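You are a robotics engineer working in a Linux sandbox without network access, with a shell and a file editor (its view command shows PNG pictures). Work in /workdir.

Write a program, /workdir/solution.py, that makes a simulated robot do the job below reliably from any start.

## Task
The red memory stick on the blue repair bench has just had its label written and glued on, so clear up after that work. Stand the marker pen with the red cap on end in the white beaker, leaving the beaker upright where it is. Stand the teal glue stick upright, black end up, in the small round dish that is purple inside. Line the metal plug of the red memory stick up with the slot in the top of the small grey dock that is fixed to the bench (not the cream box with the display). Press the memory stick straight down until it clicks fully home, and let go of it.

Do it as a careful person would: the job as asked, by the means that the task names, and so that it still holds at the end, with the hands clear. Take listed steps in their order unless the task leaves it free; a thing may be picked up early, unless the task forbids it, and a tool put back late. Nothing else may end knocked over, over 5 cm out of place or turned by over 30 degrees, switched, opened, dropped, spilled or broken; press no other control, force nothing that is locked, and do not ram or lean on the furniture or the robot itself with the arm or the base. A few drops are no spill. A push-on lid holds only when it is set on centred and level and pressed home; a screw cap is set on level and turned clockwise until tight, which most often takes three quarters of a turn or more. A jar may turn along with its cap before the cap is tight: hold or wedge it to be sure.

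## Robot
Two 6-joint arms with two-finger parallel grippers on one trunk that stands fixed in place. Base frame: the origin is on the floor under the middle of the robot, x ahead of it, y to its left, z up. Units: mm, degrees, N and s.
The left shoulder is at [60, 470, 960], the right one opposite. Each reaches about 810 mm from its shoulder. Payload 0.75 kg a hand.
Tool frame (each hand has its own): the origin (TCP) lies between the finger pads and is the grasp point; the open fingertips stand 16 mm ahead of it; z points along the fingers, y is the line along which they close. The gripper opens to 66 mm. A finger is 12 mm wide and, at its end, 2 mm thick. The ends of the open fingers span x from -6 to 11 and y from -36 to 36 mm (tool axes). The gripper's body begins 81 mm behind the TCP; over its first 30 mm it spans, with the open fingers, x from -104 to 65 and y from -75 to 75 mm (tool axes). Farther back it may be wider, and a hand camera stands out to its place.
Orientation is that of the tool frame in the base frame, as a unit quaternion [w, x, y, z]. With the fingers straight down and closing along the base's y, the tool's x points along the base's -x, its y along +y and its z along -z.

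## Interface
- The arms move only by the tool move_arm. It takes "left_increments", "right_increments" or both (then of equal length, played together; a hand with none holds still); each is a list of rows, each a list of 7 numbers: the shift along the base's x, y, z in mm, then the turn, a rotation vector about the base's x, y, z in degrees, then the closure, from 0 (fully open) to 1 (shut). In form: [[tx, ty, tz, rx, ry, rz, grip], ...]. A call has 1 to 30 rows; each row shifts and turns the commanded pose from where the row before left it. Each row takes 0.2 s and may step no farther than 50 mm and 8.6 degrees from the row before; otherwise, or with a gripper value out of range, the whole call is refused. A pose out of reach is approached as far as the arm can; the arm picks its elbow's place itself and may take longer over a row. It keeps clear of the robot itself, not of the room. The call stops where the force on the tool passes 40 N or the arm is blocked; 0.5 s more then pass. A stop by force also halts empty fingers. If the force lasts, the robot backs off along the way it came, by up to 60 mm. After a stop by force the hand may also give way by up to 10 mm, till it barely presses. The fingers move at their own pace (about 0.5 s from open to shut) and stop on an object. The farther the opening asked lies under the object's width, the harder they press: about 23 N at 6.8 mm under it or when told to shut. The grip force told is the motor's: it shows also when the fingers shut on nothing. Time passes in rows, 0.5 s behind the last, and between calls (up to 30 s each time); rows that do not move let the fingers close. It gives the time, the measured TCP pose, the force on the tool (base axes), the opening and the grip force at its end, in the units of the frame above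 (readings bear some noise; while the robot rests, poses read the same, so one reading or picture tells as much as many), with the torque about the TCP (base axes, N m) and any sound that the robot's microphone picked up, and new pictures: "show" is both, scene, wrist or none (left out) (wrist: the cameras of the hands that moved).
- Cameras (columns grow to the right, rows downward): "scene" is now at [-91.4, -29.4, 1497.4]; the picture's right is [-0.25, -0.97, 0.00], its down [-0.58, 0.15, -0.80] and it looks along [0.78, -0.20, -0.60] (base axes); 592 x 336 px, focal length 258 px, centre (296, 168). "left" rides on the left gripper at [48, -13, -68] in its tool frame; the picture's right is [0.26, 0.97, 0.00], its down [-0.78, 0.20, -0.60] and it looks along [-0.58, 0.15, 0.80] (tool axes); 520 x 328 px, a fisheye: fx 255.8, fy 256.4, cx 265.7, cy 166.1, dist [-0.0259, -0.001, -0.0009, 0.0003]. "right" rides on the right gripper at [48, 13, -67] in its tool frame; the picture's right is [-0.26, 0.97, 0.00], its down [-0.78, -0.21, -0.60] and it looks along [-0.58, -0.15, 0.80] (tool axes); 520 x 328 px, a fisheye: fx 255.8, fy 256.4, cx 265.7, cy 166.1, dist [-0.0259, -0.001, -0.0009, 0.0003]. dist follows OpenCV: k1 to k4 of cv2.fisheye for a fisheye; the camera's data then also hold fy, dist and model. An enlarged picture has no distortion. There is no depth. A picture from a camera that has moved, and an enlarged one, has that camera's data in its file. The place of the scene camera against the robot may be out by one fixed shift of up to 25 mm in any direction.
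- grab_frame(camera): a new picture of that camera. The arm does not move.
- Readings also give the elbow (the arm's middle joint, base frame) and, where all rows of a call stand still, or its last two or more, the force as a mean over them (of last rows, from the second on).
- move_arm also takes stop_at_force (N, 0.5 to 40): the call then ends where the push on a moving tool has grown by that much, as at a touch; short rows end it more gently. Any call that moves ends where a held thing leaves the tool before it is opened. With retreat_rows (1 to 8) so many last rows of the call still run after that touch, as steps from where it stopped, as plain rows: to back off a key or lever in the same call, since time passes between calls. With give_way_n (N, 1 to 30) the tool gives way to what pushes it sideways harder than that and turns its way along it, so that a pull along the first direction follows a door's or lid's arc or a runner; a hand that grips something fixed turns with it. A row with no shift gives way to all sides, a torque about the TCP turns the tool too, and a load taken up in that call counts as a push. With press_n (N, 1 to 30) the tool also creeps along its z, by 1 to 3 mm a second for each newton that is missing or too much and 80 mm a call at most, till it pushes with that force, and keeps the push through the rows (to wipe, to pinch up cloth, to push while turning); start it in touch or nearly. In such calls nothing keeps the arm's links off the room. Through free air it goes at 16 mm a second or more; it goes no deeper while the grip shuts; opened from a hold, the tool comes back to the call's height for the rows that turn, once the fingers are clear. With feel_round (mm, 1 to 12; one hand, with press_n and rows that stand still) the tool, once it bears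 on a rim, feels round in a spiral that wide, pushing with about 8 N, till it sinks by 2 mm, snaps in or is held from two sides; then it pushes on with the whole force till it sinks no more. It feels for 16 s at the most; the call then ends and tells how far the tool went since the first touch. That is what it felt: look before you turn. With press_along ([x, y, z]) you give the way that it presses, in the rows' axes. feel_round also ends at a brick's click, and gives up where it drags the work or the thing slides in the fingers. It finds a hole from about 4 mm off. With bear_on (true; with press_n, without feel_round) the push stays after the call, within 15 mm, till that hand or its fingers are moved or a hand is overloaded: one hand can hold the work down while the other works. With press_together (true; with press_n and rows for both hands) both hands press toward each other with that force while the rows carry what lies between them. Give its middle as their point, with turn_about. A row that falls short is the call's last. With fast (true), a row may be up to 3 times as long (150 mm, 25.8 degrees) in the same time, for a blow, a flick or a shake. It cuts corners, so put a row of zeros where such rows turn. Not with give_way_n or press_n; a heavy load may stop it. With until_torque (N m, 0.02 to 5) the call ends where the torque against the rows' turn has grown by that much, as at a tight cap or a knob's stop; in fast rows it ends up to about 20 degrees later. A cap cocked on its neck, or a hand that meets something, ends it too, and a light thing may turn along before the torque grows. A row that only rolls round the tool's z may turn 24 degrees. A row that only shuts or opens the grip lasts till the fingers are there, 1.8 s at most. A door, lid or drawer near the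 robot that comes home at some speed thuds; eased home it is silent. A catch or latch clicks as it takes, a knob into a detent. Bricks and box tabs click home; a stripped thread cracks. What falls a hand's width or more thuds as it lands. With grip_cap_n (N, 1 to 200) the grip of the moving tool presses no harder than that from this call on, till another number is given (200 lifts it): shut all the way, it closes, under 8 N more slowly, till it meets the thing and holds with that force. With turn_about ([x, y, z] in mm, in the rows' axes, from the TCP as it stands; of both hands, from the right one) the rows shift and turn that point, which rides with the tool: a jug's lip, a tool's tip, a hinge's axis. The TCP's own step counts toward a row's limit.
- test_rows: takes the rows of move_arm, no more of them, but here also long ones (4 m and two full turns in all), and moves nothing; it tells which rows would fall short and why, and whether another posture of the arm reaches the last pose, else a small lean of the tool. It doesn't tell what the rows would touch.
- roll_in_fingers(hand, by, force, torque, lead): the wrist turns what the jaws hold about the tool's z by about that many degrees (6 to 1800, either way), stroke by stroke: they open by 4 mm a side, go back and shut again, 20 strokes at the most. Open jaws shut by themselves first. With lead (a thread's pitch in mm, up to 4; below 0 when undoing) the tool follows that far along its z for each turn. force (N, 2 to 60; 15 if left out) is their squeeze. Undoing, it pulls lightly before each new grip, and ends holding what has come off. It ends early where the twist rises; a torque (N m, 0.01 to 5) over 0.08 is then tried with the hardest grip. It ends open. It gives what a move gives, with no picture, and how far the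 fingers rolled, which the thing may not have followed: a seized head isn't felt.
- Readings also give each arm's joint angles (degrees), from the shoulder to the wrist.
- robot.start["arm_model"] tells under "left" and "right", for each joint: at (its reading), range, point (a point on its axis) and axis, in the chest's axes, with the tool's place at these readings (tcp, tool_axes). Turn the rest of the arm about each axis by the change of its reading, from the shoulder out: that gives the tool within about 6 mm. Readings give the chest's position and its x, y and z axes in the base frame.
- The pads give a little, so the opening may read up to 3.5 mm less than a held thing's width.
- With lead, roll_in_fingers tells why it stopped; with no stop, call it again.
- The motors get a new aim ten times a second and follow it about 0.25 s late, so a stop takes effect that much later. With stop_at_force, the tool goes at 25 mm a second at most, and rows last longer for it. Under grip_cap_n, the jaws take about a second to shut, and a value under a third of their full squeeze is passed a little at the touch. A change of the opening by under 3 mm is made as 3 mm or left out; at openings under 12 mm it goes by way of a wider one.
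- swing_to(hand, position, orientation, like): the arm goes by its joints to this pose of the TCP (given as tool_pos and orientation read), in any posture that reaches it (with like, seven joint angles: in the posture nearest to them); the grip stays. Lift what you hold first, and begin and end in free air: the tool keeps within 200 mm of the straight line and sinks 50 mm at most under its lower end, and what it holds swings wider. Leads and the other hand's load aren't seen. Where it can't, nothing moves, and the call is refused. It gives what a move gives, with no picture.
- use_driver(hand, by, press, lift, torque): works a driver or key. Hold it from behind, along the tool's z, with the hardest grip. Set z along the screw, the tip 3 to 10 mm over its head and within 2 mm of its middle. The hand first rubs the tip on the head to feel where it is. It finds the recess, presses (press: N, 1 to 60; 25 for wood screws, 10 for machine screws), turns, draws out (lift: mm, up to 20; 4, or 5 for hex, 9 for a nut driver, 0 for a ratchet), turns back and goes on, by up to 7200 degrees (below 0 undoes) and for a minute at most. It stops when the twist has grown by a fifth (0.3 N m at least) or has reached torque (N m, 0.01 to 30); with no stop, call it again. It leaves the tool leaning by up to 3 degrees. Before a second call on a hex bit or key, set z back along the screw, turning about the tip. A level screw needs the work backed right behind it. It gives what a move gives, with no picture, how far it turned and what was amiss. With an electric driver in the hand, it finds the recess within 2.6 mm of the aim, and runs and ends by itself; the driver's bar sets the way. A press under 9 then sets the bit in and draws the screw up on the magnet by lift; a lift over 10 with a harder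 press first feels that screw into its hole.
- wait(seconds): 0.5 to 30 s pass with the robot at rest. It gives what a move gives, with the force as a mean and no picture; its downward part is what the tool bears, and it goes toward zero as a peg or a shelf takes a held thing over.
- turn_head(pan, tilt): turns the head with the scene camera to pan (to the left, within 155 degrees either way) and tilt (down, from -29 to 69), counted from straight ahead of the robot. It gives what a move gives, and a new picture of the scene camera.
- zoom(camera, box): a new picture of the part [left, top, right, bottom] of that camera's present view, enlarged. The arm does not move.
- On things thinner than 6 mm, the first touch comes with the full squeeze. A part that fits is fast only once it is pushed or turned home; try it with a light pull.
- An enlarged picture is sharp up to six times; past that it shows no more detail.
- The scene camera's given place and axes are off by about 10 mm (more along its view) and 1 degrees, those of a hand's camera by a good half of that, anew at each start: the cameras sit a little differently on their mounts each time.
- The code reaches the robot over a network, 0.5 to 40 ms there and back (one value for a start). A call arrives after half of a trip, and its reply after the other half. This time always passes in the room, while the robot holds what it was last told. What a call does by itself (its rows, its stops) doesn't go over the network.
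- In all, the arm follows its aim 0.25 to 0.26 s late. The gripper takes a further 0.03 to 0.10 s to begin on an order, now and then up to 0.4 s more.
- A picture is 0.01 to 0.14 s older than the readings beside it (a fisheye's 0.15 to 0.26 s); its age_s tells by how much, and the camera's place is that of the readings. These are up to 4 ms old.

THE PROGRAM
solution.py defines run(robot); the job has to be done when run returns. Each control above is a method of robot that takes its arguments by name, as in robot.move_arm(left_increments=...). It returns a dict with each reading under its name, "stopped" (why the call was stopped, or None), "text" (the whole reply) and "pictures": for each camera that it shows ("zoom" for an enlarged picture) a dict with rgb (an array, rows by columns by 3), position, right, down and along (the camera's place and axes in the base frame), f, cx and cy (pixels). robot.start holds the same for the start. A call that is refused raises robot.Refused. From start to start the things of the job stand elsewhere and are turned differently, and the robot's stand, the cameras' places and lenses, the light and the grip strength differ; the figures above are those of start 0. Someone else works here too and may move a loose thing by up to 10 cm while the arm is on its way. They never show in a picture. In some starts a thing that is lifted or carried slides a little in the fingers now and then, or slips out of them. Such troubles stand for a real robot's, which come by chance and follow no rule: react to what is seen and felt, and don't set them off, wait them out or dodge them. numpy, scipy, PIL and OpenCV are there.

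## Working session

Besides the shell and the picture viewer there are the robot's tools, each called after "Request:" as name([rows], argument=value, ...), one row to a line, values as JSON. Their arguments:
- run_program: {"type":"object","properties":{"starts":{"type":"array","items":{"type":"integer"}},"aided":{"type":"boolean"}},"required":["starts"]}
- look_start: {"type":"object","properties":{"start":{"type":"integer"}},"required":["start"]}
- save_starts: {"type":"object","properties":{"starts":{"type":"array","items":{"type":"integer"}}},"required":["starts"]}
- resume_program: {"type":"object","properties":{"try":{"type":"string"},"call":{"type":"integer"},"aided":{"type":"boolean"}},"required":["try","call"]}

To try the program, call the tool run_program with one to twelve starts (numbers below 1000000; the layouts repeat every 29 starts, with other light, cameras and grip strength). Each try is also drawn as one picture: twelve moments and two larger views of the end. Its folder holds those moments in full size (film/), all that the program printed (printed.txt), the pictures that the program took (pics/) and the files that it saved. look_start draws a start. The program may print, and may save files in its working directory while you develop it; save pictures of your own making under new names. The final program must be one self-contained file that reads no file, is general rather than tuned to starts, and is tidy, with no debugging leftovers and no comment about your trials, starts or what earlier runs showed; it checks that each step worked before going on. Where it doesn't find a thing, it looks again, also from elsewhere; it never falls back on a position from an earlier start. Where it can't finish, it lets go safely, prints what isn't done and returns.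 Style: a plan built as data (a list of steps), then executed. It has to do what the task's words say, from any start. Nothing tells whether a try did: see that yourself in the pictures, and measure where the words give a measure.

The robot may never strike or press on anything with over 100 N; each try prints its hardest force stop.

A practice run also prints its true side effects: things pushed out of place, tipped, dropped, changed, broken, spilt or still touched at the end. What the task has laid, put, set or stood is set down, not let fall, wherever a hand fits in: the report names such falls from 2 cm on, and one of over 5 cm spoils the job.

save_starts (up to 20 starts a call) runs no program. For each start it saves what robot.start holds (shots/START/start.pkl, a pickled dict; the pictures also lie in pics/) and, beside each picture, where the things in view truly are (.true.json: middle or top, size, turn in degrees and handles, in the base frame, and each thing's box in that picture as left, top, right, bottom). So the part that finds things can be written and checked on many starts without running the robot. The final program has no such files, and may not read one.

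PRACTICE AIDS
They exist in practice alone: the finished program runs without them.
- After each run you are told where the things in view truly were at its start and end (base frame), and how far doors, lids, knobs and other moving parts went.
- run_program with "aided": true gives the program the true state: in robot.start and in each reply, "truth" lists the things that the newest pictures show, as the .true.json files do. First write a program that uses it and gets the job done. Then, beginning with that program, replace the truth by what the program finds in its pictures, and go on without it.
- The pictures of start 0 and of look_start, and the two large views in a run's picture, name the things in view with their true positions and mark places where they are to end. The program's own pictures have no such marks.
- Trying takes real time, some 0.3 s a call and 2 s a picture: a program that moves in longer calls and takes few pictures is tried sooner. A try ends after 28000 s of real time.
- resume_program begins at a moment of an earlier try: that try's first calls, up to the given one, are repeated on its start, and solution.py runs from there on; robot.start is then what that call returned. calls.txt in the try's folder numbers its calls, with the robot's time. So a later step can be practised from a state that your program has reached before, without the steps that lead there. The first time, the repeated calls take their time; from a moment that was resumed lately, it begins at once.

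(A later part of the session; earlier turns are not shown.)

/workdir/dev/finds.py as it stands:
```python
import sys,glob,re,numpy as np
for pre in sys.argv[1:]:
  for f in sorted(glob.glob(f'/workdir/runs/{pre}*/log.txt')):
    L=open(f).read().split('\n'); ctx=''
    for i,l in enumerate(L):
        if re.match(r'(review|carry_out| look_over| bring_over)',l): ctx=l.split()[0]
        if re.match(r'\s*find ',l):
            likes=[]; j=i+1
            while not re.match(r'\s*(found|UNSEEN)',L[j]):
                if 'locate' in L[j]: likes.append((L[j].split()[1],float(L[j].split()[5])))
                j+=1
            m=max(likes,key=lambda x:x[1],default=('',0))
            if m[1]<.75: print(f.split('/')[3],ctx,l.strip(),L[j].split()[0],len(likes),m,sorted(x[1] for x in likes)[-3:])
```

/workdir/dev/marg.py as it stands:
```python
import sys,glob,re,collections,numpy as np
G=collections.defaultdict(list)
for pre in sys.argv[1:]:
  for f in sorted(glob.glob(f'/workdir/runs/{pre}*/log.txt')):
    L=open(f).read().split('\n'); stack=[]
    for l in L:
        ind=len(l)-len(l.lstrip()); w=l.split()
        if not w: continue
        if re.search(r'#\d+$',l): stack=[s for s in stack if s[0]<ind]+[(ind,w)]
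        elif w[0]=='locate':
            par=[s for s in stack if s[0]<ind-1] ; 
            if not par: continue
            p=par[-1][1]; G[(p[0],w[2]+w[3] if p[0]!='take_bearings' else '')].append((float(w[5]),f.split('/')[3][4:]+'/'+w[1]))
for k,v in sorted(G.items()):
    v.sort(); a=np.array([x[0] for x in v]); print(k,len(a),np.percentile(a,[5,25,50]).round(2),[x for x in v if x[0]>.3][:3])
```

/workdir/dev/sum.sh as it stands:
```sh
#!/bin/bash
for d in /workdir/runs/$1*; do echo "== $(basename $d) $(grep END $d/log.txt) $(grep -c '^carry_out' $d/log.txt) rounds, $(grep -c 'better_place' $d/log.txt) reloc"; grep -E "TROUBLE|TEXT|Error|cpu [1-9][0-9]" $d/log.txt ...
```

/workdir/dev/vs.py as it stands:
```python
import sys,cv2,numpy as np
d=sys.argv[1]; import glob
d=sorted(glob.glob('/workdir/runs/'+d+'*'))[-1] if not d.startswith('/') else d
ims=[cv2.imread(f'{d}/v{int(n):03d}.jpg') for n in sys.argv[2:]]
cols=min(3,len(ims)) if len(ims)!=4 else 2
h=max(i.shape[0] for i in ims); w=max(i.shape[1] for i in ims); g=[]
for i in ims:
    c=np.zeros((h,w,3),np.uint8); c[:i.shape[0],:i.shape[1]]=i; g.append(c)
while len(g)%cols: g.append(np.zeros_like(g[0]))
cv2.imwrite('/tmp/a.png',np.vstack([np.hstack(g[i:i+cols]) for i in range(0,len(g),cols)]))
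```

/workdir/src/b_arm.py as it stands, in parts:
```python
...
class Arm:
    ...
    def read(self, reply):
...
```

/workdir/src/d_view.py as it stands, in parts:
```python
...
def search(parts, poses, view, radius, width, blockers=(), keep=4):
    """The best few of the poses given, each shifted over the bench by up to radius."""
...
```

Request:
run_program(starts=[86,2057,2064,2078,2066,2022,2068,2038,2023,2025,2060,2002], aided=true)

```text
start 86: the program ran to its end; ended at 227 s after 135 calls; force stops 0; side effects: none; picture: runs/035_start86/film.png
truly, at the start (base frame, mm): marker pen middle [461.0, -41.0, 909.0], turned -56.0 degrees; rinsing beaker middle [667.0, -226.0, 960.0], turned 167.0 degrees; bed glue dauber middle [448.0, 132.0, 949.0], turned 7.0 degrees; glue dish middle [587.0, 71.0, 906.0], turned -96.0 degrees; memory stick dock middle [552.0, 127.0, 915.0], turned -135.0 degrees; first aid cabinet door middle [429.0, -642.0, 1530.0], turned to 0.0 degrees (shut 0.0, open 105.0)
truly, at the end (base frame, mm): marker pen middle [666.0, -225.0, 971.0], turned 5.0 degrees; rinsing beaker middle [667.0, -226.0, 960.0], turned 167.0 degrees; bed glue dauber middle [587.0, 71.0, 952.0], turned 82.0 degrees; glue dish middle [587.0, 71.0, 906.0], turned -96.0 degrees; memory stick dock middle [552.0, 127.0, 915.0], turned -135.0 degrees
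truly, parts that move: first aid cabinet door turns from 0 (shut) to 105 (open) degrees: 0 at the start, 0 to 0 on the way, 0 at the end; writer copy button slides from 0 (shut) to 3 (open) mm: -0 at the start, -0 to -0 on the way, -0 at the end; writer file dial turns from 0 (shut) to 120 (open) degrees: 0 at the start, 0 to 0 on the way, 0 at the end; laptop power button slides from 0 (shut) to 2 (open) mm: -0 at the start, -0 to -0 on the way, -0 at the end
Done: stand the marker pen in the beaker
Done: stand the glue stick in the dish
Done: press the memory stick into the dock

start 2057: the program ran to its end; ended at 298 s after 169 calls; force stops 0; side effects: none; picture: runs/035_start2057/film.png
truly, at the start (base frame, mm): marker pen middle [469.0, 23.0, 909.0], turned -36.0 degrees; rinsing beaker middle [610.0, -106.0, 960.0], turned 166.0 degrees; bed glue dauber middle [450.0, 186.0, 949.0], turned 58.0 degrees; glue dish middle [536.0, 71.0, 906.0], turned 145.0 degrees; memory stick dock middle [552.0, 198.0, 915.0], turned -135.0 degrees; memory stick middle [418.0, 121.0, 904.0], turned 135.0 degrees; first aid cabinet door middle [429.0, -571.0, 1530.0], turned to 0.0 degrees (shut 0.0, open 105.0)
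truly, at the end (base frame, mm): marker pen middle [607.0, -102.0, 971.0], turned 26.0 degrees; rinsing beaker middle [610.0, -106.0, 960.0], turned 166.0 degrees; bed glue dauber middle [536.0, 70.0, 952.0], turned 58.0 degrees; glue dish middle [536.0, 71.0, 906.0], turned 145.0 degrees; memory stick dock middle [552.0, 198.0, 915.0], turned -135.0 degrees; memory stick middle [552.0, 198.0, 946.0], turned 44.0 degrees; timing belt middle [707.0, 368.0, 903.0], turned -133.0 degrees; first aid cabinet door middle [429.0, -571.0, 1530.0], turned to 0.0 degrees (shut 0.0, open 105.0)
truly, parts that move: first aid cabinet door turns from 0 (shut) to 105 (open) degrees: 0 at the start, 0 to 0 on the way, 0 at the end; writer file dial turns from 0 (shut) to 120 (open) degrees: 0 at the start, 0 to 0 on the way, 0 at the end; writer copy button slides from 0 (shut) to 3 (open) mm: -0 at the start, -0 to -0 on the way, -0 at the end; laptop power button slides from 0 (shut) to 2 (open) mm: -0 at the start, -0 to -0 on the way, -0 at the end
Done: stand the marker pen in the beaker
Done: stand the glue stick in the dish
Done: press the memory stick into the dock

start 2064: the program ran to its end; ended at 265 s after 164 calls; force stops 0; side effects: none; picture: runs/035_start2064/film.png
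truly, at the start (base frame, mm): marker pen middle [521.0, -43.0, 909.0], turned -36.0 degrees; rinsing beaker middle [680.0, -175.0, 960.0], turned 106.0 degrees; bed glue dauber middle [564.0, 216.0, 949.0], turned 39.0 degrees; glue dish middle [524.0, 76.0, 906.0], turned 136.0 degrees; memory stick dock middle [587.0, 163.0, 915.0], turned -135.0 degrees; memory stick middle [453.0, 85.0, 904.0], turned 135.0 degrees; first aid cabinet door middle [464.0, -606.0, 1530.0], turned to 0.0 degrees (shut 0.0, open 105.0)
truly, at the end (base frame, mm): marker pen middle [678.0, -172.0, 971.0], turned 27.0 degrees; rinsing beaker middle [680.0, -175.0, 960.0], turned 106.0 degrees; bed glue dauber middle [523.0, 75.0, 952.0], turned 34.0 degrees; glue dish middle [524.0, 76.0, 906.0], turned 136.0 degrees; memory stick dock middle [587.0, 163.0, 915.0], turned -135.0 degrees; memory stick middle [587.0, 163.0, 946.0], turned 44.0 degrees; timing belt middle [742.0, 332.0, 903.0], turned -133.0 degrees
truly, parts that move: first aid cabinet door turns from 0 (shut) to 105 (open) degrees: 0 at the start, 0 to 0 on the way, 0 at the end; writer file dial turns from 0 (shut) to 120 (open) degrees: 0 at the start, 0 to 0 on the way, 0 at the end; writer copy button slides from 0 (shut) to 3 (open) mm: -0 at the start, -0 to -0 on the way, -0 at the end; laptop power button slides from 0 (shut) to 2 (open) mm: -0 at the start, -0 to -0 on the way, -0 at the end
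Done: stand the marker pen in the beaker
Done: stand the glue stick in the dish
Done: press the memory stick into the dock

start 2078: the program ran to its end; ended at 284 s after 184 calls; force stops 0; side effects: none; picture: runs/035_start2078/film.png
truly, at the start (base frame, mm): marker pen middle [505.0, -124.0, 909.0], turned -58.0 degrees; rinsing beaker middle [637.0, -204.0, 960.0], turned 58.0 degrees; bed glue dauber middle [450.0, 129.0, 949.0], turned 7.0 degrees; glue dish middle [510.0, 64.0, 908.0], turned 67.0 degrees; memory stick dock middle [552.0, 127.0, 915.0], turned -135.0 degrees; first aid cabinet door middle [429.0, -642.0, 1530.0], turned to 0.0 degrees (shut 0.0, open 105.0)
truly, at the end (base frame, mm): marker pen middle [636.0, -201.0, 971.0], turned 11.0 degrees; rinsing beaker middle [637.0, -204.0, 960.0], turned 58.0 degrees; bed glue dauber middle [509.0, 63.0, 954.0], turned 9.0 degrees; glue dish middle [510.0, 64.0, 908.0], turned 66.0 degrees; memory stick dock middle [552.0, 127.0, 915.0], turned -135.0 degrees
truly, parts that move: first aid cabinet door turns from 0 (shut) to 105 (open) degrees: 0 at the start, 0 to 0 on the way, 0 at the end; writer file dial turns from 0 (shut) to 120 (open) degrees: 0 at the start, 0 to 0 on the way, 0 at the end; writer copy button slides from 0 (shut) to 3 (open) mm: -0 at the start, -0 to -0 on the way, -0 at the end; laptop power button slides from 0 (shut) to 2 (open) mm: -0 at the start, -0 to -0 on the way, -0 at the end
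Done: stand the marker pen in the beaker
Done: stand the glue stick in the dish
Done: press the memory stick into the dock

start 2066: the program ran to its end; ended at 297 s after 170 calls; force stops 0; side effects: none; picture: runs/035_start2066/film.png
truly, at the start (base frame, mm): marker pen middle [481.0, -14.0, 909.0], turned -37.0 degrees; rinsing beaker middle [697.0, -205.0, 960.0], turned -98.0 degrees; bed glue dauber middle [545.0, 226.0, 949.0], turned -86.0 degrees; glue dish middle [530.0, 52.0, 906.0], turned 51.0 degrees; memory stick dock middle [587.0, 163.0, 915.0], turned -135.0 degrees; memory stick middle [453.0, 85.0, 904.0], turned 135.0 degrees; first aid cabinet door middle [464.0, -606.0, 1530.0], turned to 0.0 degrees (shut 0.0, open 105.0)
truly, at the end (base frame, mm): marker pen middle [682.0, -213.0, 970.0], turned 40.0 degrees; rinsing beaker middle [697.0, -205.0, 960.0], turned -98.0 degrees; bed glue dauber middle [528.0, 52.0, 952.0], turned -101.0 degrees; glue dish middle [530.0, 52.0, 906.0], turned 51.0 degrees; memory stick dock middle [587.0, 163.0, 915.0], turned -135.0 degrees; memory stick middle [587.0, 163.0, 946.0], turned 44.0 degrees; timing belt middle [742.0, 332.0, 903.0], turned -133.0 degrees
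truly, parts that move: first aid cabinet door turns from 0 (shut) to 105 (open) degrees: 0 at the start, 0 to 0 on the way, 0 at the end; writer file dial turns from 0 (shut) to 120 (open) degrees: 0 at the start, 0 to 0 on the way, 0 at the end; writer copy button slides from 0 (shut) to 3 (open) mm: -0 at the start, -0 to -0 on the way, -0 at the end; laptop power button slides from 0 (shut) to 2 (open) mm: -0 at the start, -0 to -0 on the way, -0 at the end
Done: stand the marker pen in the beaker
Done: stand the glue stick in the dish
Done: press the memory stick into the dock

start 2022: the program ran to its end; ended at 363 s after 280 calls; force stops 0; side effects: none; picture: runs/035_start2022/film.png
truly, at the start (base frame, mm): marker pen middle [530.0, -16.0, 909.0], turned -57.0 degrees; rinsing beaker middle [657.0, -159.0, 960.0], turned 164.0 degrees; bed glue dauber middle [536.0, 163.0, 949.0], turned -80.0 degrees; glue dish middle [610.0, 74.0, 906.0], turned -179.0 degrees; memory stick dock middle [587.0, 163.0, 915.0], turned -135.0 degrees; first aid cabinet door middle [464.0, -606.0, 1530.0], turned to 0.0 degrees (shut 0.0, open 105.0)
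truly, at the end (base frame, mm): marker pen middle [638.0, -162.0, 971.0], turned 30.0 degrees; rinsing beaker middle [657.0, -159.0, 960.0], turned 164.0 degrees; bed glue dauber middle [609.0, 74.0, 952.0], turned -94.0 degrees; glue dish middle [610.0, 74.0, 906.0], turned -179.0 degrees; memory stick dock middle [587.0, 163.0, 915.0], turned -135.0 degrees
truly, parts that move: first aid cabinet door turns from 0 (shut) to 105 (open) degrees: 0 at the start, 0 to 0 on the way, 0 at the end; writer copy button slides from 0 (shut) to 3 (open) mm: -0 at the start, -0 to -0 on the way, -0 at the end; writer file dial turns from 0 (shut) to 120 (open) degrees: 0 at the start, 0 to 0 on the way, 0 at the end; laptop power button slides from 0 (shut) to 2 (open) mm: -0 at the start, -0 to -0 on the way, -0 at the end
Done: stand the marker pen in the beaker
Done: stand the glue stick in the dish
Done: press the memory stick into the dock

start 2068: the program ran to its end; ended at 247 s after 152 calls; force stops 0; side effects: none; picture: runs/035_start2068/film.png
truly, at the start (base frame, mm): marker pen middle [451.0, -66.0, 909.0], turned 141.0 degrees; rinsing beaker middle [598.0, -142.0, 960.0], turned -34.0 degrees; bed glue dauber middle [490.0, 26.0, 949.0], turned 139.0 degrees; glue dish middle [571.0, 44.0, 906.0], turned 37.0 degrees; memory stick dock middle [552.0, 127.0, 915.0], turned -135.0 degrees; first aid cabinet door middle [429.0, -642.0, 1530.0], turned to 0.0 degrees (shut 0.0, open 105.0)
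truly, at the end (base frame, mm): marker pen middle [599.0, -146.0, 971.0], turned 21.0 degrees; rinsing beaker middle [598.0, -142.0, 960.0], turned -34.0 degrees; bed glue dauber middle [569.0, 45.0, 952.0], turned 154.0 degrees; glue dish middle [571.0, 44.0, 906.0], turned 37.0 degrees; memory stick dock middle [552.0, 127.0, 915.0], turned -135.0 degrees
truly, parts that move: first aid cabinet door turns from 0 (shut) to 105 (open) degrees: 0 at the start, 0 to 0 on the way, 0 at the end; writer file dial turns from 0 (shut) to 120 (open) degrees: 0 at the start, 0 to 0 on the way, 0 at the end; writer copy button slides from 0 (shut) to 3 (open) mm: -0 at the start, -0 to -0 on the way, -0 at the end; laptop power button slides from 0 (shut) to 2 (open) mm: -0 at the start, -0 to -0 on the way, -0 at the end
Done: stand the marker pen in the beaker
Done: stand the glue stick in the dish
Done: press the memory stick into the dock

start 2038: the program ran to its end; ended at 262 s after 160 calls; force stops 0; side effects: none; picture: runs/035_start2038/film.png
truly, at the start (base frame, mm): marker pen middle [578.0, -83.0, 909.0], turned -123.0 degrees; rinsing beaker middle [653.0, -177.0, 960.0], turned -139.0 degrees; bed glue dauber middle [605.0, 194.0, 949.0], turned -117.0 degrees; glue dish middle [561.0, 29.0, 906.0], turned 120.0 degrees; memory stick dock middle [622.0, 127.0, 915.0], turned -135.0 degrees; memory stick middle [488.0, 50.0, 904.0], turned 135.0 degrees
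truly, at the end (base frame, mm): marker pen middle [648.0, -177.0, 971.0], turned -24.0 degrees; rinsing beaker middle [653.0, -177.0, 960.0], turned -139.0 degrees; bed glue dauber middle [560.0, 29.0, 952.0], turned -118.0 degrees; glue dish middle [561.0, 29.0, 906.0], turned 120.0 degrees; memory stick dock middle [622.0, 127.0, 915.0], turned -135.0 degrees; memory stick middle [622.0, 127.0, 946.0], turned 45.0 degrees
truly, parts that move: writer copy button slides from 0 (shut) to 3 (open) mm: -0 at the start, -0 to -0 on the way, -0 at the end; writer file dial turns from 0 (shut) to 120 (open) degrees: 0 at the start, 0 to 0 on the way, 0 at the end; laptop power button slides from 0 (shut) to 2 (open) mm: -0 at the start, -0 to -0 on the way, -0 at the end
Done: stand the marker pen in the beaker
Done: stand the glue stick in the dish
Done: press the memory stick into the dock

start 2023: the program ran to its end; ended at 249 s after 160 calls; force stops 0; side effects: none; picture: runs/035_start2023/film.png
truly, at the start (base frame, mm): marker pen middle [330.0, 84.0, 909.0], turned 106.0 degrees; rinsing beaker middle [493.0, -63.0, 960.0], turned -116.0 degrees; bed glue dauber middle [235.0, 211.0, 949.0], turned -179.0 degrees; glue dish middle [466.0, 234.0, 906.0], turned -112.0 degrees; memory stick dock middle [410.0, 269.0, 915.0], turned -135.0 degrees; memory stick middle [276.0, 191.0, 904.0], turned 135.0 degrees; writer copy button middle [511.0, 151.0, 944.0], slid to -0.0 (shut 0.0, open 3.0); writer file dial middle [555.0, 194.0, 950.0], turned to 0.0 degrees (shut 0.0, open 120.0); timing belt middle [566.0, 438.0, 903.0], turned -133.0 degrees
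truly, at the end (base frame, mm): marker pen middle [497.0, -49.0, 970.0], turned -112.0 degrees; rinsing beaker middle [493.0, -63.0, 960.0], turned -116.0 degrees; bed glue dauber middle [464.0, 235.0, 952.0], turned -164.0 degrees; glue dish middle [466.0, 234.0, 906.0], turned -112.0 degrees; memory stick dock middle [410.0, 269.0, 915.0], turned -135.0 degrees; memory stick middle [410.0, 269.0, 946.0], turned 44.0 degrees; writer file dial middle [555.0, 194.0, 950.0], turned to 0.0 degrees (shut 0.0, open 120.0); writer copy button middle [511.0, 151.0, 944.0], slid to -0.0 (shut 0.0, open 3.0); timing belt middle [566.0, 438.0, 903.0], turned -133.0 degrees
truly, parts that move: writer copy button slides from 0 (shut) to 3 (open) mm: -0 at the start, -0 to -0 on the way, -0 at the end; writer file dial turns from 0 (shut) to 120 (open) degrees: 0 at the start, 0 to 0 on the way, 0 at the end; laptop power button slides from 0 (shut) to 2 (open) mm: -0 at the start, -0 to -0 on the way, -0 at the end; first aid cabinet door turns from 0 (shut) to 105 (open) degrees: 0 at the start, 0 to 0 on the way, 0 at the end
Done: stand the marker pen in the beaker
Done: stand the glue stick in the dish
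Done: press the memory stick into the dock

start 2025: the program ran to its end; ended at 220 s after 143 calls; force stops 0; side effects: none; picture: runs/035_start2025/film.png
truly, at the start (base frame, mm): marker pen middle [488.0, -74.0, 909.0], turned -51.0 degrees; rinsing beaker middle [603.0, -165.0, 960.0], turned -11.0 degrees; bed glue dauber middle [473.0, 100.0, 949.0], turned -49.0 degrees; glue dish middle [614.0, 69.0, 906.0], turned 169.0 degrees; memory stick dock middle [552.0, 127.0, 915.0], turned -135.0 degrees; first aid cabinet door middle [429.0, -642.0, 1530.0], turned to 0.0 degrees (shut 0.0, open 105.0)
truly, at the end (base frame, mm): marker pen middle [608.0, -151.0, 971.0], turned -123.0 degrees; rinsing beaker middle [603.0, -165.0, 960.0], turned -11.0 degrees; bed glue dauber middle [611.0, 70.0, 952.0], turned -93.0 degrees; glue dish middle [614.0, 69.0, 906.0], turned 169.0 degrees; memory stick dock middle [552.0, 127.0, 915.0], turned -135.0 degrees
truly, parts that move: first aid cabinet door turns from 0 (shut) to 105 (open) degrees: 0 at the start, 0 to 0 on the way, 0 at the end; writer file dial turns from 0 (shut) to 120 (open) degrees: 0 at the start, 0 to 0 on the way, 0 at the end; writer copy button slides from 0 (shut) to 3 (open) mm: -0 at the start, -0 to -0 on the way, -0 at the end; laptop lid turns from 0 (shut) to 125 (open) degrees: 108.1 at the start, 108.1 to 108.1 on the way, 108.1 at the end; laptop power button slides from 0 (shut) to 2 (open) mm: -0 at the start, -0 to -0 on the way, -0 at the end
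Done: stand the marker pen in the beaker
Done: stand the glue stick in the dish
Done: press the memory stick into the dock

start 2060: the program ran to its end; ended at 213 s after 136 calls; force stops 0; side effects: none; picture: runs/035_start2060/film.png
truly, at the start (base frame, mm): marker pen middle [477.0, 58.0, 909.0], turned -80.0 degrees; rinsing beaker middle [626.0, -171.0, 960.0], turned 139.0 degrees; bed glue dauber middle [435.0, 158.0, 949.0], turned -147.0 degrees; glue dish middle [581.0, 112.0, 906.0], turned -86.0 degrees; memory stick dock middle [516.0, 163.0, 915.0], turned -135.0 degrees; memory stick middle [382.0, 85.0, 904.0], turned 135.0 degrees; first aid cabinet door middle [393.0, -606.0, 1530.0], turned to 0.0 degrees (shut 0.0, open 105.0); writer copy button middle [617.0, 45.0, 944.0], slid to -0.0 (shut 0.0, open 3.0)
truly, at the end (base frame, mm): marker pen middle [627.0, -172.0, 971.0], turned 5.0 degrees; rinsing beaker middle [626.0, -171.0, 960.0], turned 139.0 degrees; bed glue dauber middle [580.0, 113.0, 952.0], turned -147.0 degrees; glue dish middle [581.0, 112.0, 906.0], turned -86.0 degrees; memory stick dock middle [516.0, 163.0, 915.0], turned -135.0 degrees; memory stick middle [516.0, 163.0, 946.0], turned 44.0 degrees; timing belt middle [672.0, 332.0, 903.0], turned -133.0 degrees; writer file dial middle [661.0, 88.0, 950.0], turned to 0.0 degrees (shut 0.0, open 120.0); writer copy button middle [617.0, 45.0, 944.0], slid to -0.0 (shut 0.0, open 3.0); first aid cabinet door middle [393.0, -606.0, 1530.0], turned to 0.0 degrees (shut 0.0, open 105.0)
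truly, parts that move: first aid cabinet door turns from 0 (shut) to 105 (open) degrees: 0 at the start, 0 to 0 on the way, 0 at the end; writer copy button slides from 0 (shut) to 3 (open) mm: -0 at the start, -0 to -0 on the way, -0 at the end; writer file dial turns from 0 (shut) to 120 (open) degrees: 0 at the start, 0 to 0 on the way, 0 at the end; laptop power button slides from 0 (shut) to 2 (open) mm: -0 at the start, -0 to -0 on the way, -0 at the end; laptop lid turns from 0 (shut) to 125 (open) degrees: 108.1 at the start, 108.1 to 108.1 on the way, 108.1 at the end
Done: stand the marker pen in the beaker
Done: stand the glue stick in the dish
Done: press the memory stick into the dock

start 2002: the program ran to its end; ended at 216 s after 138 calls; force stops 0; side effects: none; picture: runs/035_start2002/film.png
truly, at the start (base frame, mm): marker pen middle [477.0, 58.0, 909.0], turned -80.0 degrees; rinsing beaker middle [626.0, -171.0, 960.0], turned 139.0 degrees; bed glue dauber middle [435.0, 158.0, 949.0], turned -147.0 degrees; glue dish middle [581.0, 112.0, 906.0], turned -86.0 degrees; memory stick dock middle [516.0, 163.0, 915.0], turned -135.0 degrees; memory stick middle [382.0, 85.0, 904.0], turned 135.0 degrees; first aid cabinet door middle [393.0, -606.0, 1530.0], turned to 0.0 degrees (shut 0.0, open 105.0); writer copy button middle [617.0, 45.0, 944.0], slid to -0.0 (shut 0.0, open 3.0)
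truly, at the end (base frame, mm): marker pen middle [623.0, -169.0, 971.0], turned 3.0 degrees; rinsing beaker middle [626.0, -171.0, 960.0], turned 139.0 degrees; bed glue dauber middle [580.0, 114.0, 952.0], turned -141.0 degrees; glue dish middle [581.0, 112.0, 906.0], turned -86.0 degrees; memory stick dock middle [516.0, 163.0, 915.0], turned -135.0 degrees; memory stick middle [516.0, 163.0, 946.0], turned 44.0 degrees; timing belt middle [672.0, 332.0, 903.0], turned -133.0 degrees; writer file dial middle [661.0, 88.0, 950.0], turned to 0.0 degrees (shut 0.0, open 120.0); writer copy button middle [617.0, 45.0, 944.0], slid to -0.0 (shut 0.0, open 3.0); first aid cabinet door middle [393.0, -606.0, 1530.0], turned to 0.0 degrees (shut 0.0, open 105.0)
truly, parts that move: first aid cabinet door turns from 0 (shut) to 105 (open) degrees: 0 at the start, 0 to 0 on the way, 0 at the end; writer copy button slides from 0 (shut) to 3 (open) mm: -0 at the start, -0 to -0 on the way, -0 at the end; writer file dial turns from 0 (shut) to 120 (open) degrees: 0 at the start, 0 to 0 on the way, 0 at the end; laptop power button slides from 0 (shut) to 2 (open) mm: -0 at the start, -0 to -0 on the way, -0 at the end; laptop lid turns from 0 (shut) to 125 (open) degrees: 108.1 at the start, 108.1 to 108.1 on the way, 108.1 at the end
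Done: stand the marker pen in the beaker
Done: stand the glue stick in the dish
Done: press the memory stick into the dock
```

```bash
cd /workdir; dev/sum.sh 035; python3 dev/finds.py 035 | cut -c1-170; python3 dev/marg.py 035 | cut -c1-220
```

```text
== 035_start2002 END calls 138 cpu 87.64 stick (array([516., 163., 946.]), 44.0, 0) 3 rounds, 0 reloc
== 035_start2022 END calls 280 cpu 202.86 stick (array([587., 163., 946.]), 44.0, 0) 3 rounds, 1 reloc
== 035_start2023 END calls 160 cpu 120.94 stick (array([410., 269., 946.]), 44.0, 0) 3 rounds, 0 reloc
  cpu 12.25
== 035_start2025 END calls 143 cpu 91.67 stick (array([552., 127., 946.]), 44.0, 0) 3 rounds, 0 reloc
== 035_start2038 END calls 160 cpu 103.5 stick (array([622., 127., 946.]), 45.0, 0) 3 rounds, 1 reloc
== 035_start2057 END calls 169 cpu 136.94 stick (array([552., 198., 946.]), 44.0, 0) 3 rounds, 1 reloc
== 035_start2060 END calls 136 cpu 88.57 stick (array([516., 163., 946.]), 44.0, 0) 3 rounds, 0 reloc
== 035_start2064 END calls 164 cpu 105.47 stick (array([587., 163., 946.]), 44.0, 0) 3 rounds, 1 reloc
== 035_start2066 END calls 170 cpu 142.14 stick (array([587., 163., 946.]), 44.0, 0) 3 rounds, 1 reloc
== 035_start2068 END calls 152 cpu 108.86 stick (array([552., 127., 946.]), 44.0, 0) 3 rounds, 0 reloc
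== 035_start2078 END calls 184 cpu 125.4 stick (array([552., 127., 946.]), 45.0, 0) 3 rounds, 1 reloc
== 035_start86 END calls 135 cpu 96.31 stick (array([552., 127., 946.]), 43.0, 0) 3 rounds, 0 reloc
035_start2002 look_over find beaker #20 found 1 ('v009', 0.62) [0.62]
035_start2022 review find dock scene #13 UNSEEN 6 ('v006', 0.36) [0.0, 0.0, 0.36]
035_start2022 review find dock scene #23 UNSEEN 6 ('v013', 0.29) [0.0, 0.0, 0.29]
035_start2022 review find dock scene #34 UNSEEN 6 ('v020', 0.51) [0.0, 0.0, 0.51]
035_start2022 review find dock scene #43 UNSEEN 6 ('v030', 0.45) [0.0, 0.0, 0.45]
035_start2022 review find dock scene #54 UNSEEN 6 ('v034', 0.0) [0.0, 0.0, 0.0]
035_start2022 review find dock scene #63 UNSEEN 6 ('v041', 0.0) [0.0, 0.0, 0.0]
035_start2022 review find dock scene #74 UNSEEN 6 ('v049', 0.55) [0.28, 0.44, 0.55]
035_start2022 review find dock scene #83 UNSEEN 6 ('v055', 0.45) [0.05, 0.33, 0.45]
035_start2022 review find dock left #93 UNSEEN 6 ('v065', 0.59) [0.51, 0.58, 0.59]
035_start2022 review find dock left #102 UNSEEN 6 ('v072', 0.58) [0.5, 0.57, 0.58]
035_start2022 review find dock right #113 found 6 ('v076', 0.65) [0.64, 0.65, 0.65]
035_start2022 review find dock scene #186 found 7 ('v107', 0.71) [0.0, 0.54, 0.71]
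035_start2023 look_over find beaker #21 UNSEEN 1 ('v010', 0.51) [0.51]
035_start2023 review find dish scene #84 found 6 ('v035', 0.71) [0.64, 0.64, 0.71]
035_start2023 review find dish scene #148 found 7 ('v067', 0.71) [0.64, 0.64, 0.71]
035_start2025 look_over find beaker #20 found 5 ('v010', 0.63) [0.62, 0.63, 0.63]
035_start2057 look_over find beaker #47 found 3 ('v019', 0.7) [0.37, 0.38, 0.7]
035_start2060 look_over find beaker #20 found 1 ('v009', 0.72) [0.72]
035_start2064 look_over find beaker #20 found 1 ('v009', 0.6) [0.6]
035_start2066 look_over find glue stick #21 found 6 ('v010', 0.66) [0.64, 0.64, 0.66]
035_start2068 review find dish scene #9 UNSEEN 4 ('v006', 0.6) [0.31, 0.56, 0.6]
035_start2068 look_over find glue stick #29 UNSEEN 1 ('v016', 0.0) [0.0]
035_start2078 look_over find beaker #20 UNSEEN 3 ('v011', 0.56) [0.55, 0.55, 0.56]
035_start2078 review find dish scene #89 found 7 ('v036', 0.67) [0.67, 0.67, 0.67]
035_start2078 review find dish scene #172 found 7 ('v076', 0.67) [0.65, 0.66, 0.67]
035_start86 look_over find beaker #20 found 1 ('v009', 0.64) [0.64]
('find', 'cream1') 12 [0.97 0.98 0.98] [(0.97, 'start2025/v001'), (0.97, 'start2066/v001'), (0.97, 'start2068/v001')]
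('find', 'grey2') 119 [0.   0.   0.48] [(0.32, 'start2022/v062'), (0.32, 'start2022/v079'), (0.33, 'start2022/v056')]
('find', 'purple2') 76 [0.26 0.64 0.86] [(0.31, 'start2068/v007'), (0.33, 'start2023/v069'), (0.34, 'start2078/v039')]
('find', 'red2') 44 [0.85 0.86 0.87] [(0.84, 'start2038/v007'), (0.84, 'start2068/v044'), (0.85, 'start2038/v023')]
('find', 'red3') 15 [0.93 0.94 0.95] [(0.93, 'start2022/v093'), (0.93, 'start2038/v003'), (0.93, 'start2066/v022')]
('find', 'teal3') 45 [0.56 0.81 0.83] [(0.52, 'start2066/v013'), (0.56, 'start2066/v012'), (0.56, 'start2066/v015')]
('find', 'white1') 98 [0.54 0.95 0.99] [(0.37, 'start2025/v013'), (0.37, 'start2057/v021'), (0.38, 'start2025/v011')]
('inspect_hold', 'red2') 87 [0.78 0.9  0.92] [(0.72, 'start2078/v052'), (0.73, 'start2064/v045'), (0.76, 'start2064/v044')]
('inspect_hold', 'red3') 33 [0.71 0.77 0.83] [(0.62, 'start2068/v020'), (0.7, 'start2078/v016'), (0.71, 'start2002/v014')]
('inspect_hold', 'teal3') 36 [0.71 0.76 0.78] [(0.7, 'start2060/v030'), (0.7, 'start2078/v031'), (0.71, 'start2060/v029')]
('plug_offset', 'grey2') 54 [0.74 0.81 0.86] [(0.74, 'start2025/v052'), (0.74, 'start2025/v054'), (0.74, 'start2038/v057')]
('review', 'red2') 37 [0.   0.   0.04] [(0.91, 'start2038/v067'), (0.91, 'start2068/v068'), (0.91, 'start2078/v083')]
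('review', 'teal3') 37 [0.   0.28 0.9 ] [(0.86, 'start2002/v035'), (0.86, 'start2002/v056'), (0.87, 'start2060/v056')]
('sight', 'purple2') 12 [0.82 0.86 0.94] [(0.81, 'start2078/v033'), (0.83, 'start2060/v031'), (0.86, 'start2002/v031')]
('sight', 'red2') 45 [0.85 0.93 0.95] [(0.85, 'start2078/v049'), (0.85, 'start2078/v050'), (0.85, 'start2078/v051')]
('sight', 'red3') 45 [0.82 0.86 0.9 ] [(0.78, 'start2068/v019'), (0.8, 'start2038/v013'), (0.82, 'start2002/v013')]
('sight', 'teal3') 36 [0.79 0.83 0.85] [(0.75, 'start2060/v028'), (0.79, 'start2002/v028'), (0.79, 'start2023/v029')]
('sight', 'white1') 12 [0.99 0.99 0.99] [(0.99, 'start2002/v016'), (0.99, 'start2023/v017'), (0.99, 'start2025/v020')]
('take_bearings', '') 44 [0.72 0.77 0.8 ] [(0.67, 'start2078/v047'), (0.71, 'start2066/v023'), (0.72, 'start2038/v039')]
('turn_head', 'cream1') 3 [0.99 0.99 0.99] [(0.99, 'start2022/v019'), (0.99, 'start2022/v033'), (0.99, 'start2022/v047')]
```

```bash
cd /workdir; python3 dev/vs.py runs/035_start2022 6 20 49 65 76 107; grep -n "v107" -B8 -A4 runs/035_start2022/log.txt | cut -c1-150; grep -h -A1 "locate.*grey 2" runs/035*/log.txt | grep -B1 "found" | grep locate | awk '{print $6}' | sort -n | tr '\n' ' '
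```

```text
313- find dish scene #183
314-   locate v104 purple 2 like 0.97 d [ 0.1  0.1 -0. ] [0.  0.1 0.2]
315-  found (array([610.2,  93.3, 906. ]), [0.0, 0.0, 1.0]) (array([610.,  74., 906.]), -179.0, 0)
316-  locate v105 teal 3 like 0.07 d [-1.1 -0.6 -0. ] [-0.1 -0.  -0.2]
317- find glue stick scene #185
318-   locate v106 teal 3 like 0.88 d [-0.3 -0.1 -0.2] [-0.3 -0.8 -2.3]
319-  found (array([536.4, 181.6, 949. ]), [0.0, 0.0, 1.0]) (array([536., 163., 949.]), -80.0, 0)
320- find dock scene #186
321:   locate v107 grey 2 like 0.71 d [ 0.7  0.5 -0. ] [-0.   0.  -0.4]
322-   locate v108 grey 2 like 0.54 d [-17.3  -5.2  -0. ] [-0.1  0.1 22.7]
323-   locate v109 grey 2 like 0.0 d [-5.1  1.5 -0. ] [-0.   0.   0.2]
324-   locate v110 grey 2 like 0.0 d [0. 0. 0.] [0. 0. 0.]
325-   locate v111 grey 2 like 0.0 d [-2.9 -0.7 -0. ] [-0.  0. -0.]
0.0 0.64 0.75 0.76 0.77 0.78 0.78 0.78 0.79 0.79 0.8 0.8 0.8 0.8 0.8 0.8 0.81 0.81 0.82 0.82 0.83 0.83 0.83 0.84 0.84 0.84 0.85 0.85 0.86 0.86 0.86 0.86 0.86 0.86 0.86 0.86 0.86 0.87 0.87 0.87 0.87 0.88 0.88 0.88 0.89 0.89 0.9 0.91 Traceback (most recent call last):
  File "/workdir/dev/vs.py", line 3, in <module>
    d=sorted(glob.glob('/workdir/runs/'+d+'*'))[-1] if not d.startswith('/') else d
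      ~~~~~~~~~~~~~~~~~~~~~~~~~~~~~~~~~~~~~~~~~^^^^
IndexError: list index out of range
```

View /tmp/a.png

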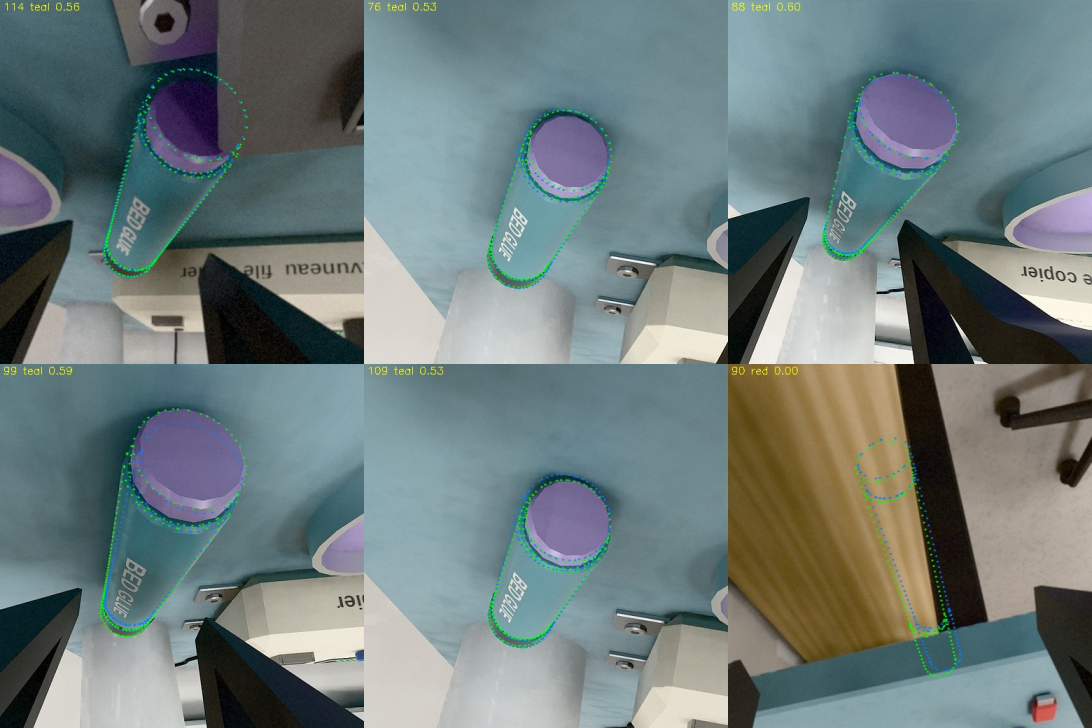

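```bash
cd /workdir; python3 dev/vs.py 035_start2022 6 20 49 65 76 107
```

```text
(no output)
```

View /tmp/a.png

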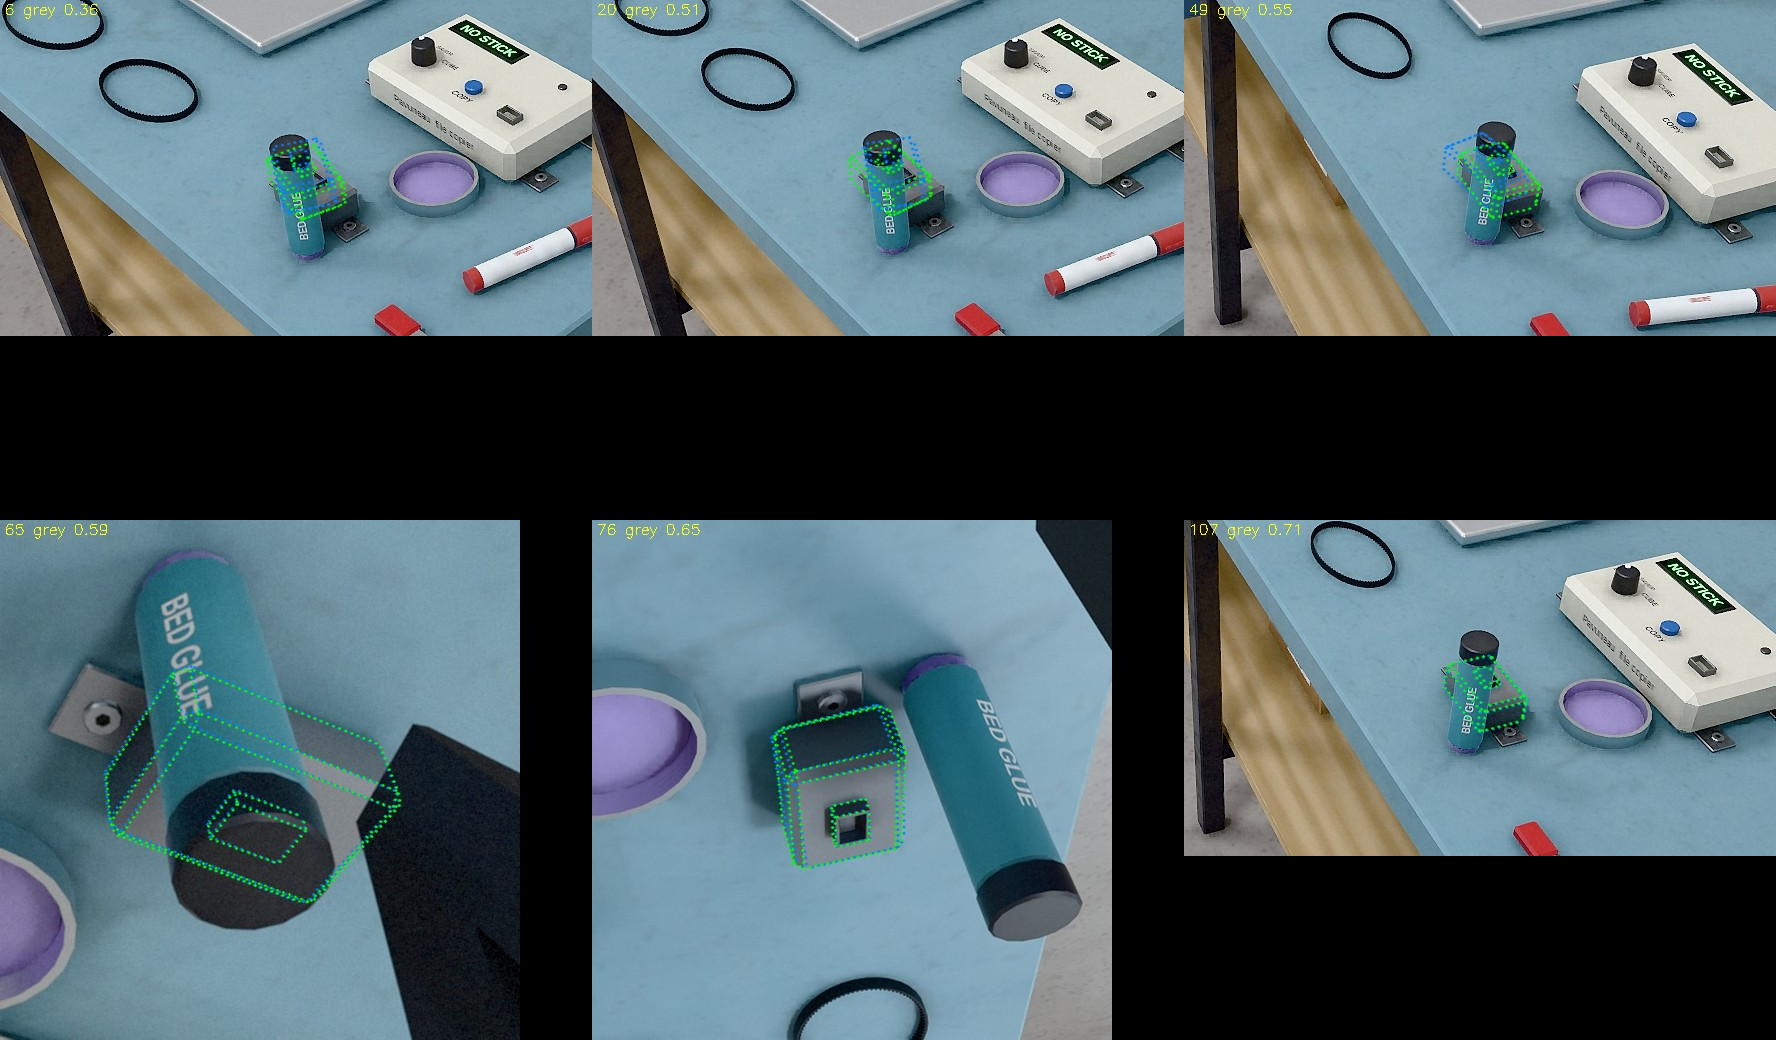

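```bash
cd /workdir; cat > /tmp/b.py <<'E'
import glob,re,numpy as np
np.set_printoptions(suppress=True,precision=1,linewidth=170)
rows=[];cal=[];box=[]
for f in sorted(glob.glob('/workdir/runs/0[23]*/log.txt')):
    L=open(f).read().split('\n')
    for i,l in enumerate(L):
        if l.strip().startswith('calib'):
            likes=[float(x) for x in re.findall(r'[\d.]+',l.replace('np.float64','').replace('np.float32','').split(']')[0])]
            cal.append((max(likes,default=0),f.split('/')[3]))
            m=re.search(r'like ([\d.]+) d \[(.*?)\] \[(.*?)\]',L[i+1])
            if m: rows.append((f.split('/')[3],float(m[1]),np.array(m[2].split(),float),np.array(m[3].split(),float)))
    m=next((re.search(r'like ([\d.]+) d \[(.*?)\] \[(.*?)\]',l) for l in L if 'cream 1 like' in l),None)
    if m: box.append((f.split('/')[3],float(m[1]),np.array(m[2].split(),float),np.array(m[3].split(),float)))
print(len(rows),'calib low',sorted(cal)[:4])
h=np.array([np.hypot(*r[2][:2]) for r in rows]); print('xy pct',np.percentile(h,[50,90,99,100]))
for k in np.argsort(-h)[:5]: print(rows[k])
z=np.array([abs(r[2][2]) for r in rows]); print('z',np.percentile(z,[50,90,99,100]))
for k in np.argsort(-z)[:3]: print(rows[k])
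a=np.array([np.linalg.norm(r[3]) for r in rows]); print('ang',np.percentile(a,[50,90,99,100]))
for r in sorted(rows,key=lambda r:r[1])[:4]: print(r)
print('box',[ (b[0],b[1]) for b in sorted(box,key=lambda r:r[1])[:3]], np.abs([b[2] for b in box]).max(0),np.abs([b[3] for b in box]).max(0))
E
python3 /tmp/b.py
```

```text
156 calib low [(0.84, '022_start44'), (0.85, '020_start46'), (0.85, '025_start15'), (0.85, '026_start15')]
xy pct [17.6 30.4 41.  45.1]
('029_start21', 0.78, array([ 27.1, -36.1,   4. ]), array([-3.1, -0.9, -2.1]))
('035_start2022', 0.89, array([  2.1, -43. , -16.2]), array([-3.4,  1.3, -1.6]))
('035_start2064', 0.82, array([-29.9,  25.5, -18.5]), array([ 1.8,  3.4, -0.8]))
('035_start2060', 0.8, array([39.2, -2.4, 17.8]), array([ 3.8,  3.7, -0.2]))
('035_start2060', 0.82, array([37.8,  7.3, -6.8]), array([1. , 0. , 1.1]))
z [ 6.7 16.5 33.4 35.3]
('026_start15', 0.72, array([ -8.2,  -3.4, -35.3]), array([-6.3, -0.9,  0.1]))
('025_start15', 0.7, array([ -8.2,  -3.5, -35.1]), array([-6.2, -0.9,  0.1]))
('024_start54', 0.64, array([10.7, -2.8, 32. ]), array([-6.8,  0.1,  5.4]))
ang [3.2 6.3 7.9 8.7]
('024_start54', 0.64, array([10.7, -2.8, 32. ]), array([-6.8,  0.1,  5.4]))
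('020_start50', 0.66, array([-14. , -12.9, -15.5]), array([-3.2,  2.3,  1.2]))
('022_start44', 0.66, array([ 14. ,  -3.1, -28.1]), array([-6.4, -1.3, -0. ]))
('025_start26', 0.66, array([-15.6,  12.9,  -1.4]), array([ 0.4, -0.5, -0.9]))
box [('020_start40', 0.95), ('020_start50', 0.95), ('020_start46', 0.96)] [54.8  5.  43.6] [1.5 1.9 5. ]
```

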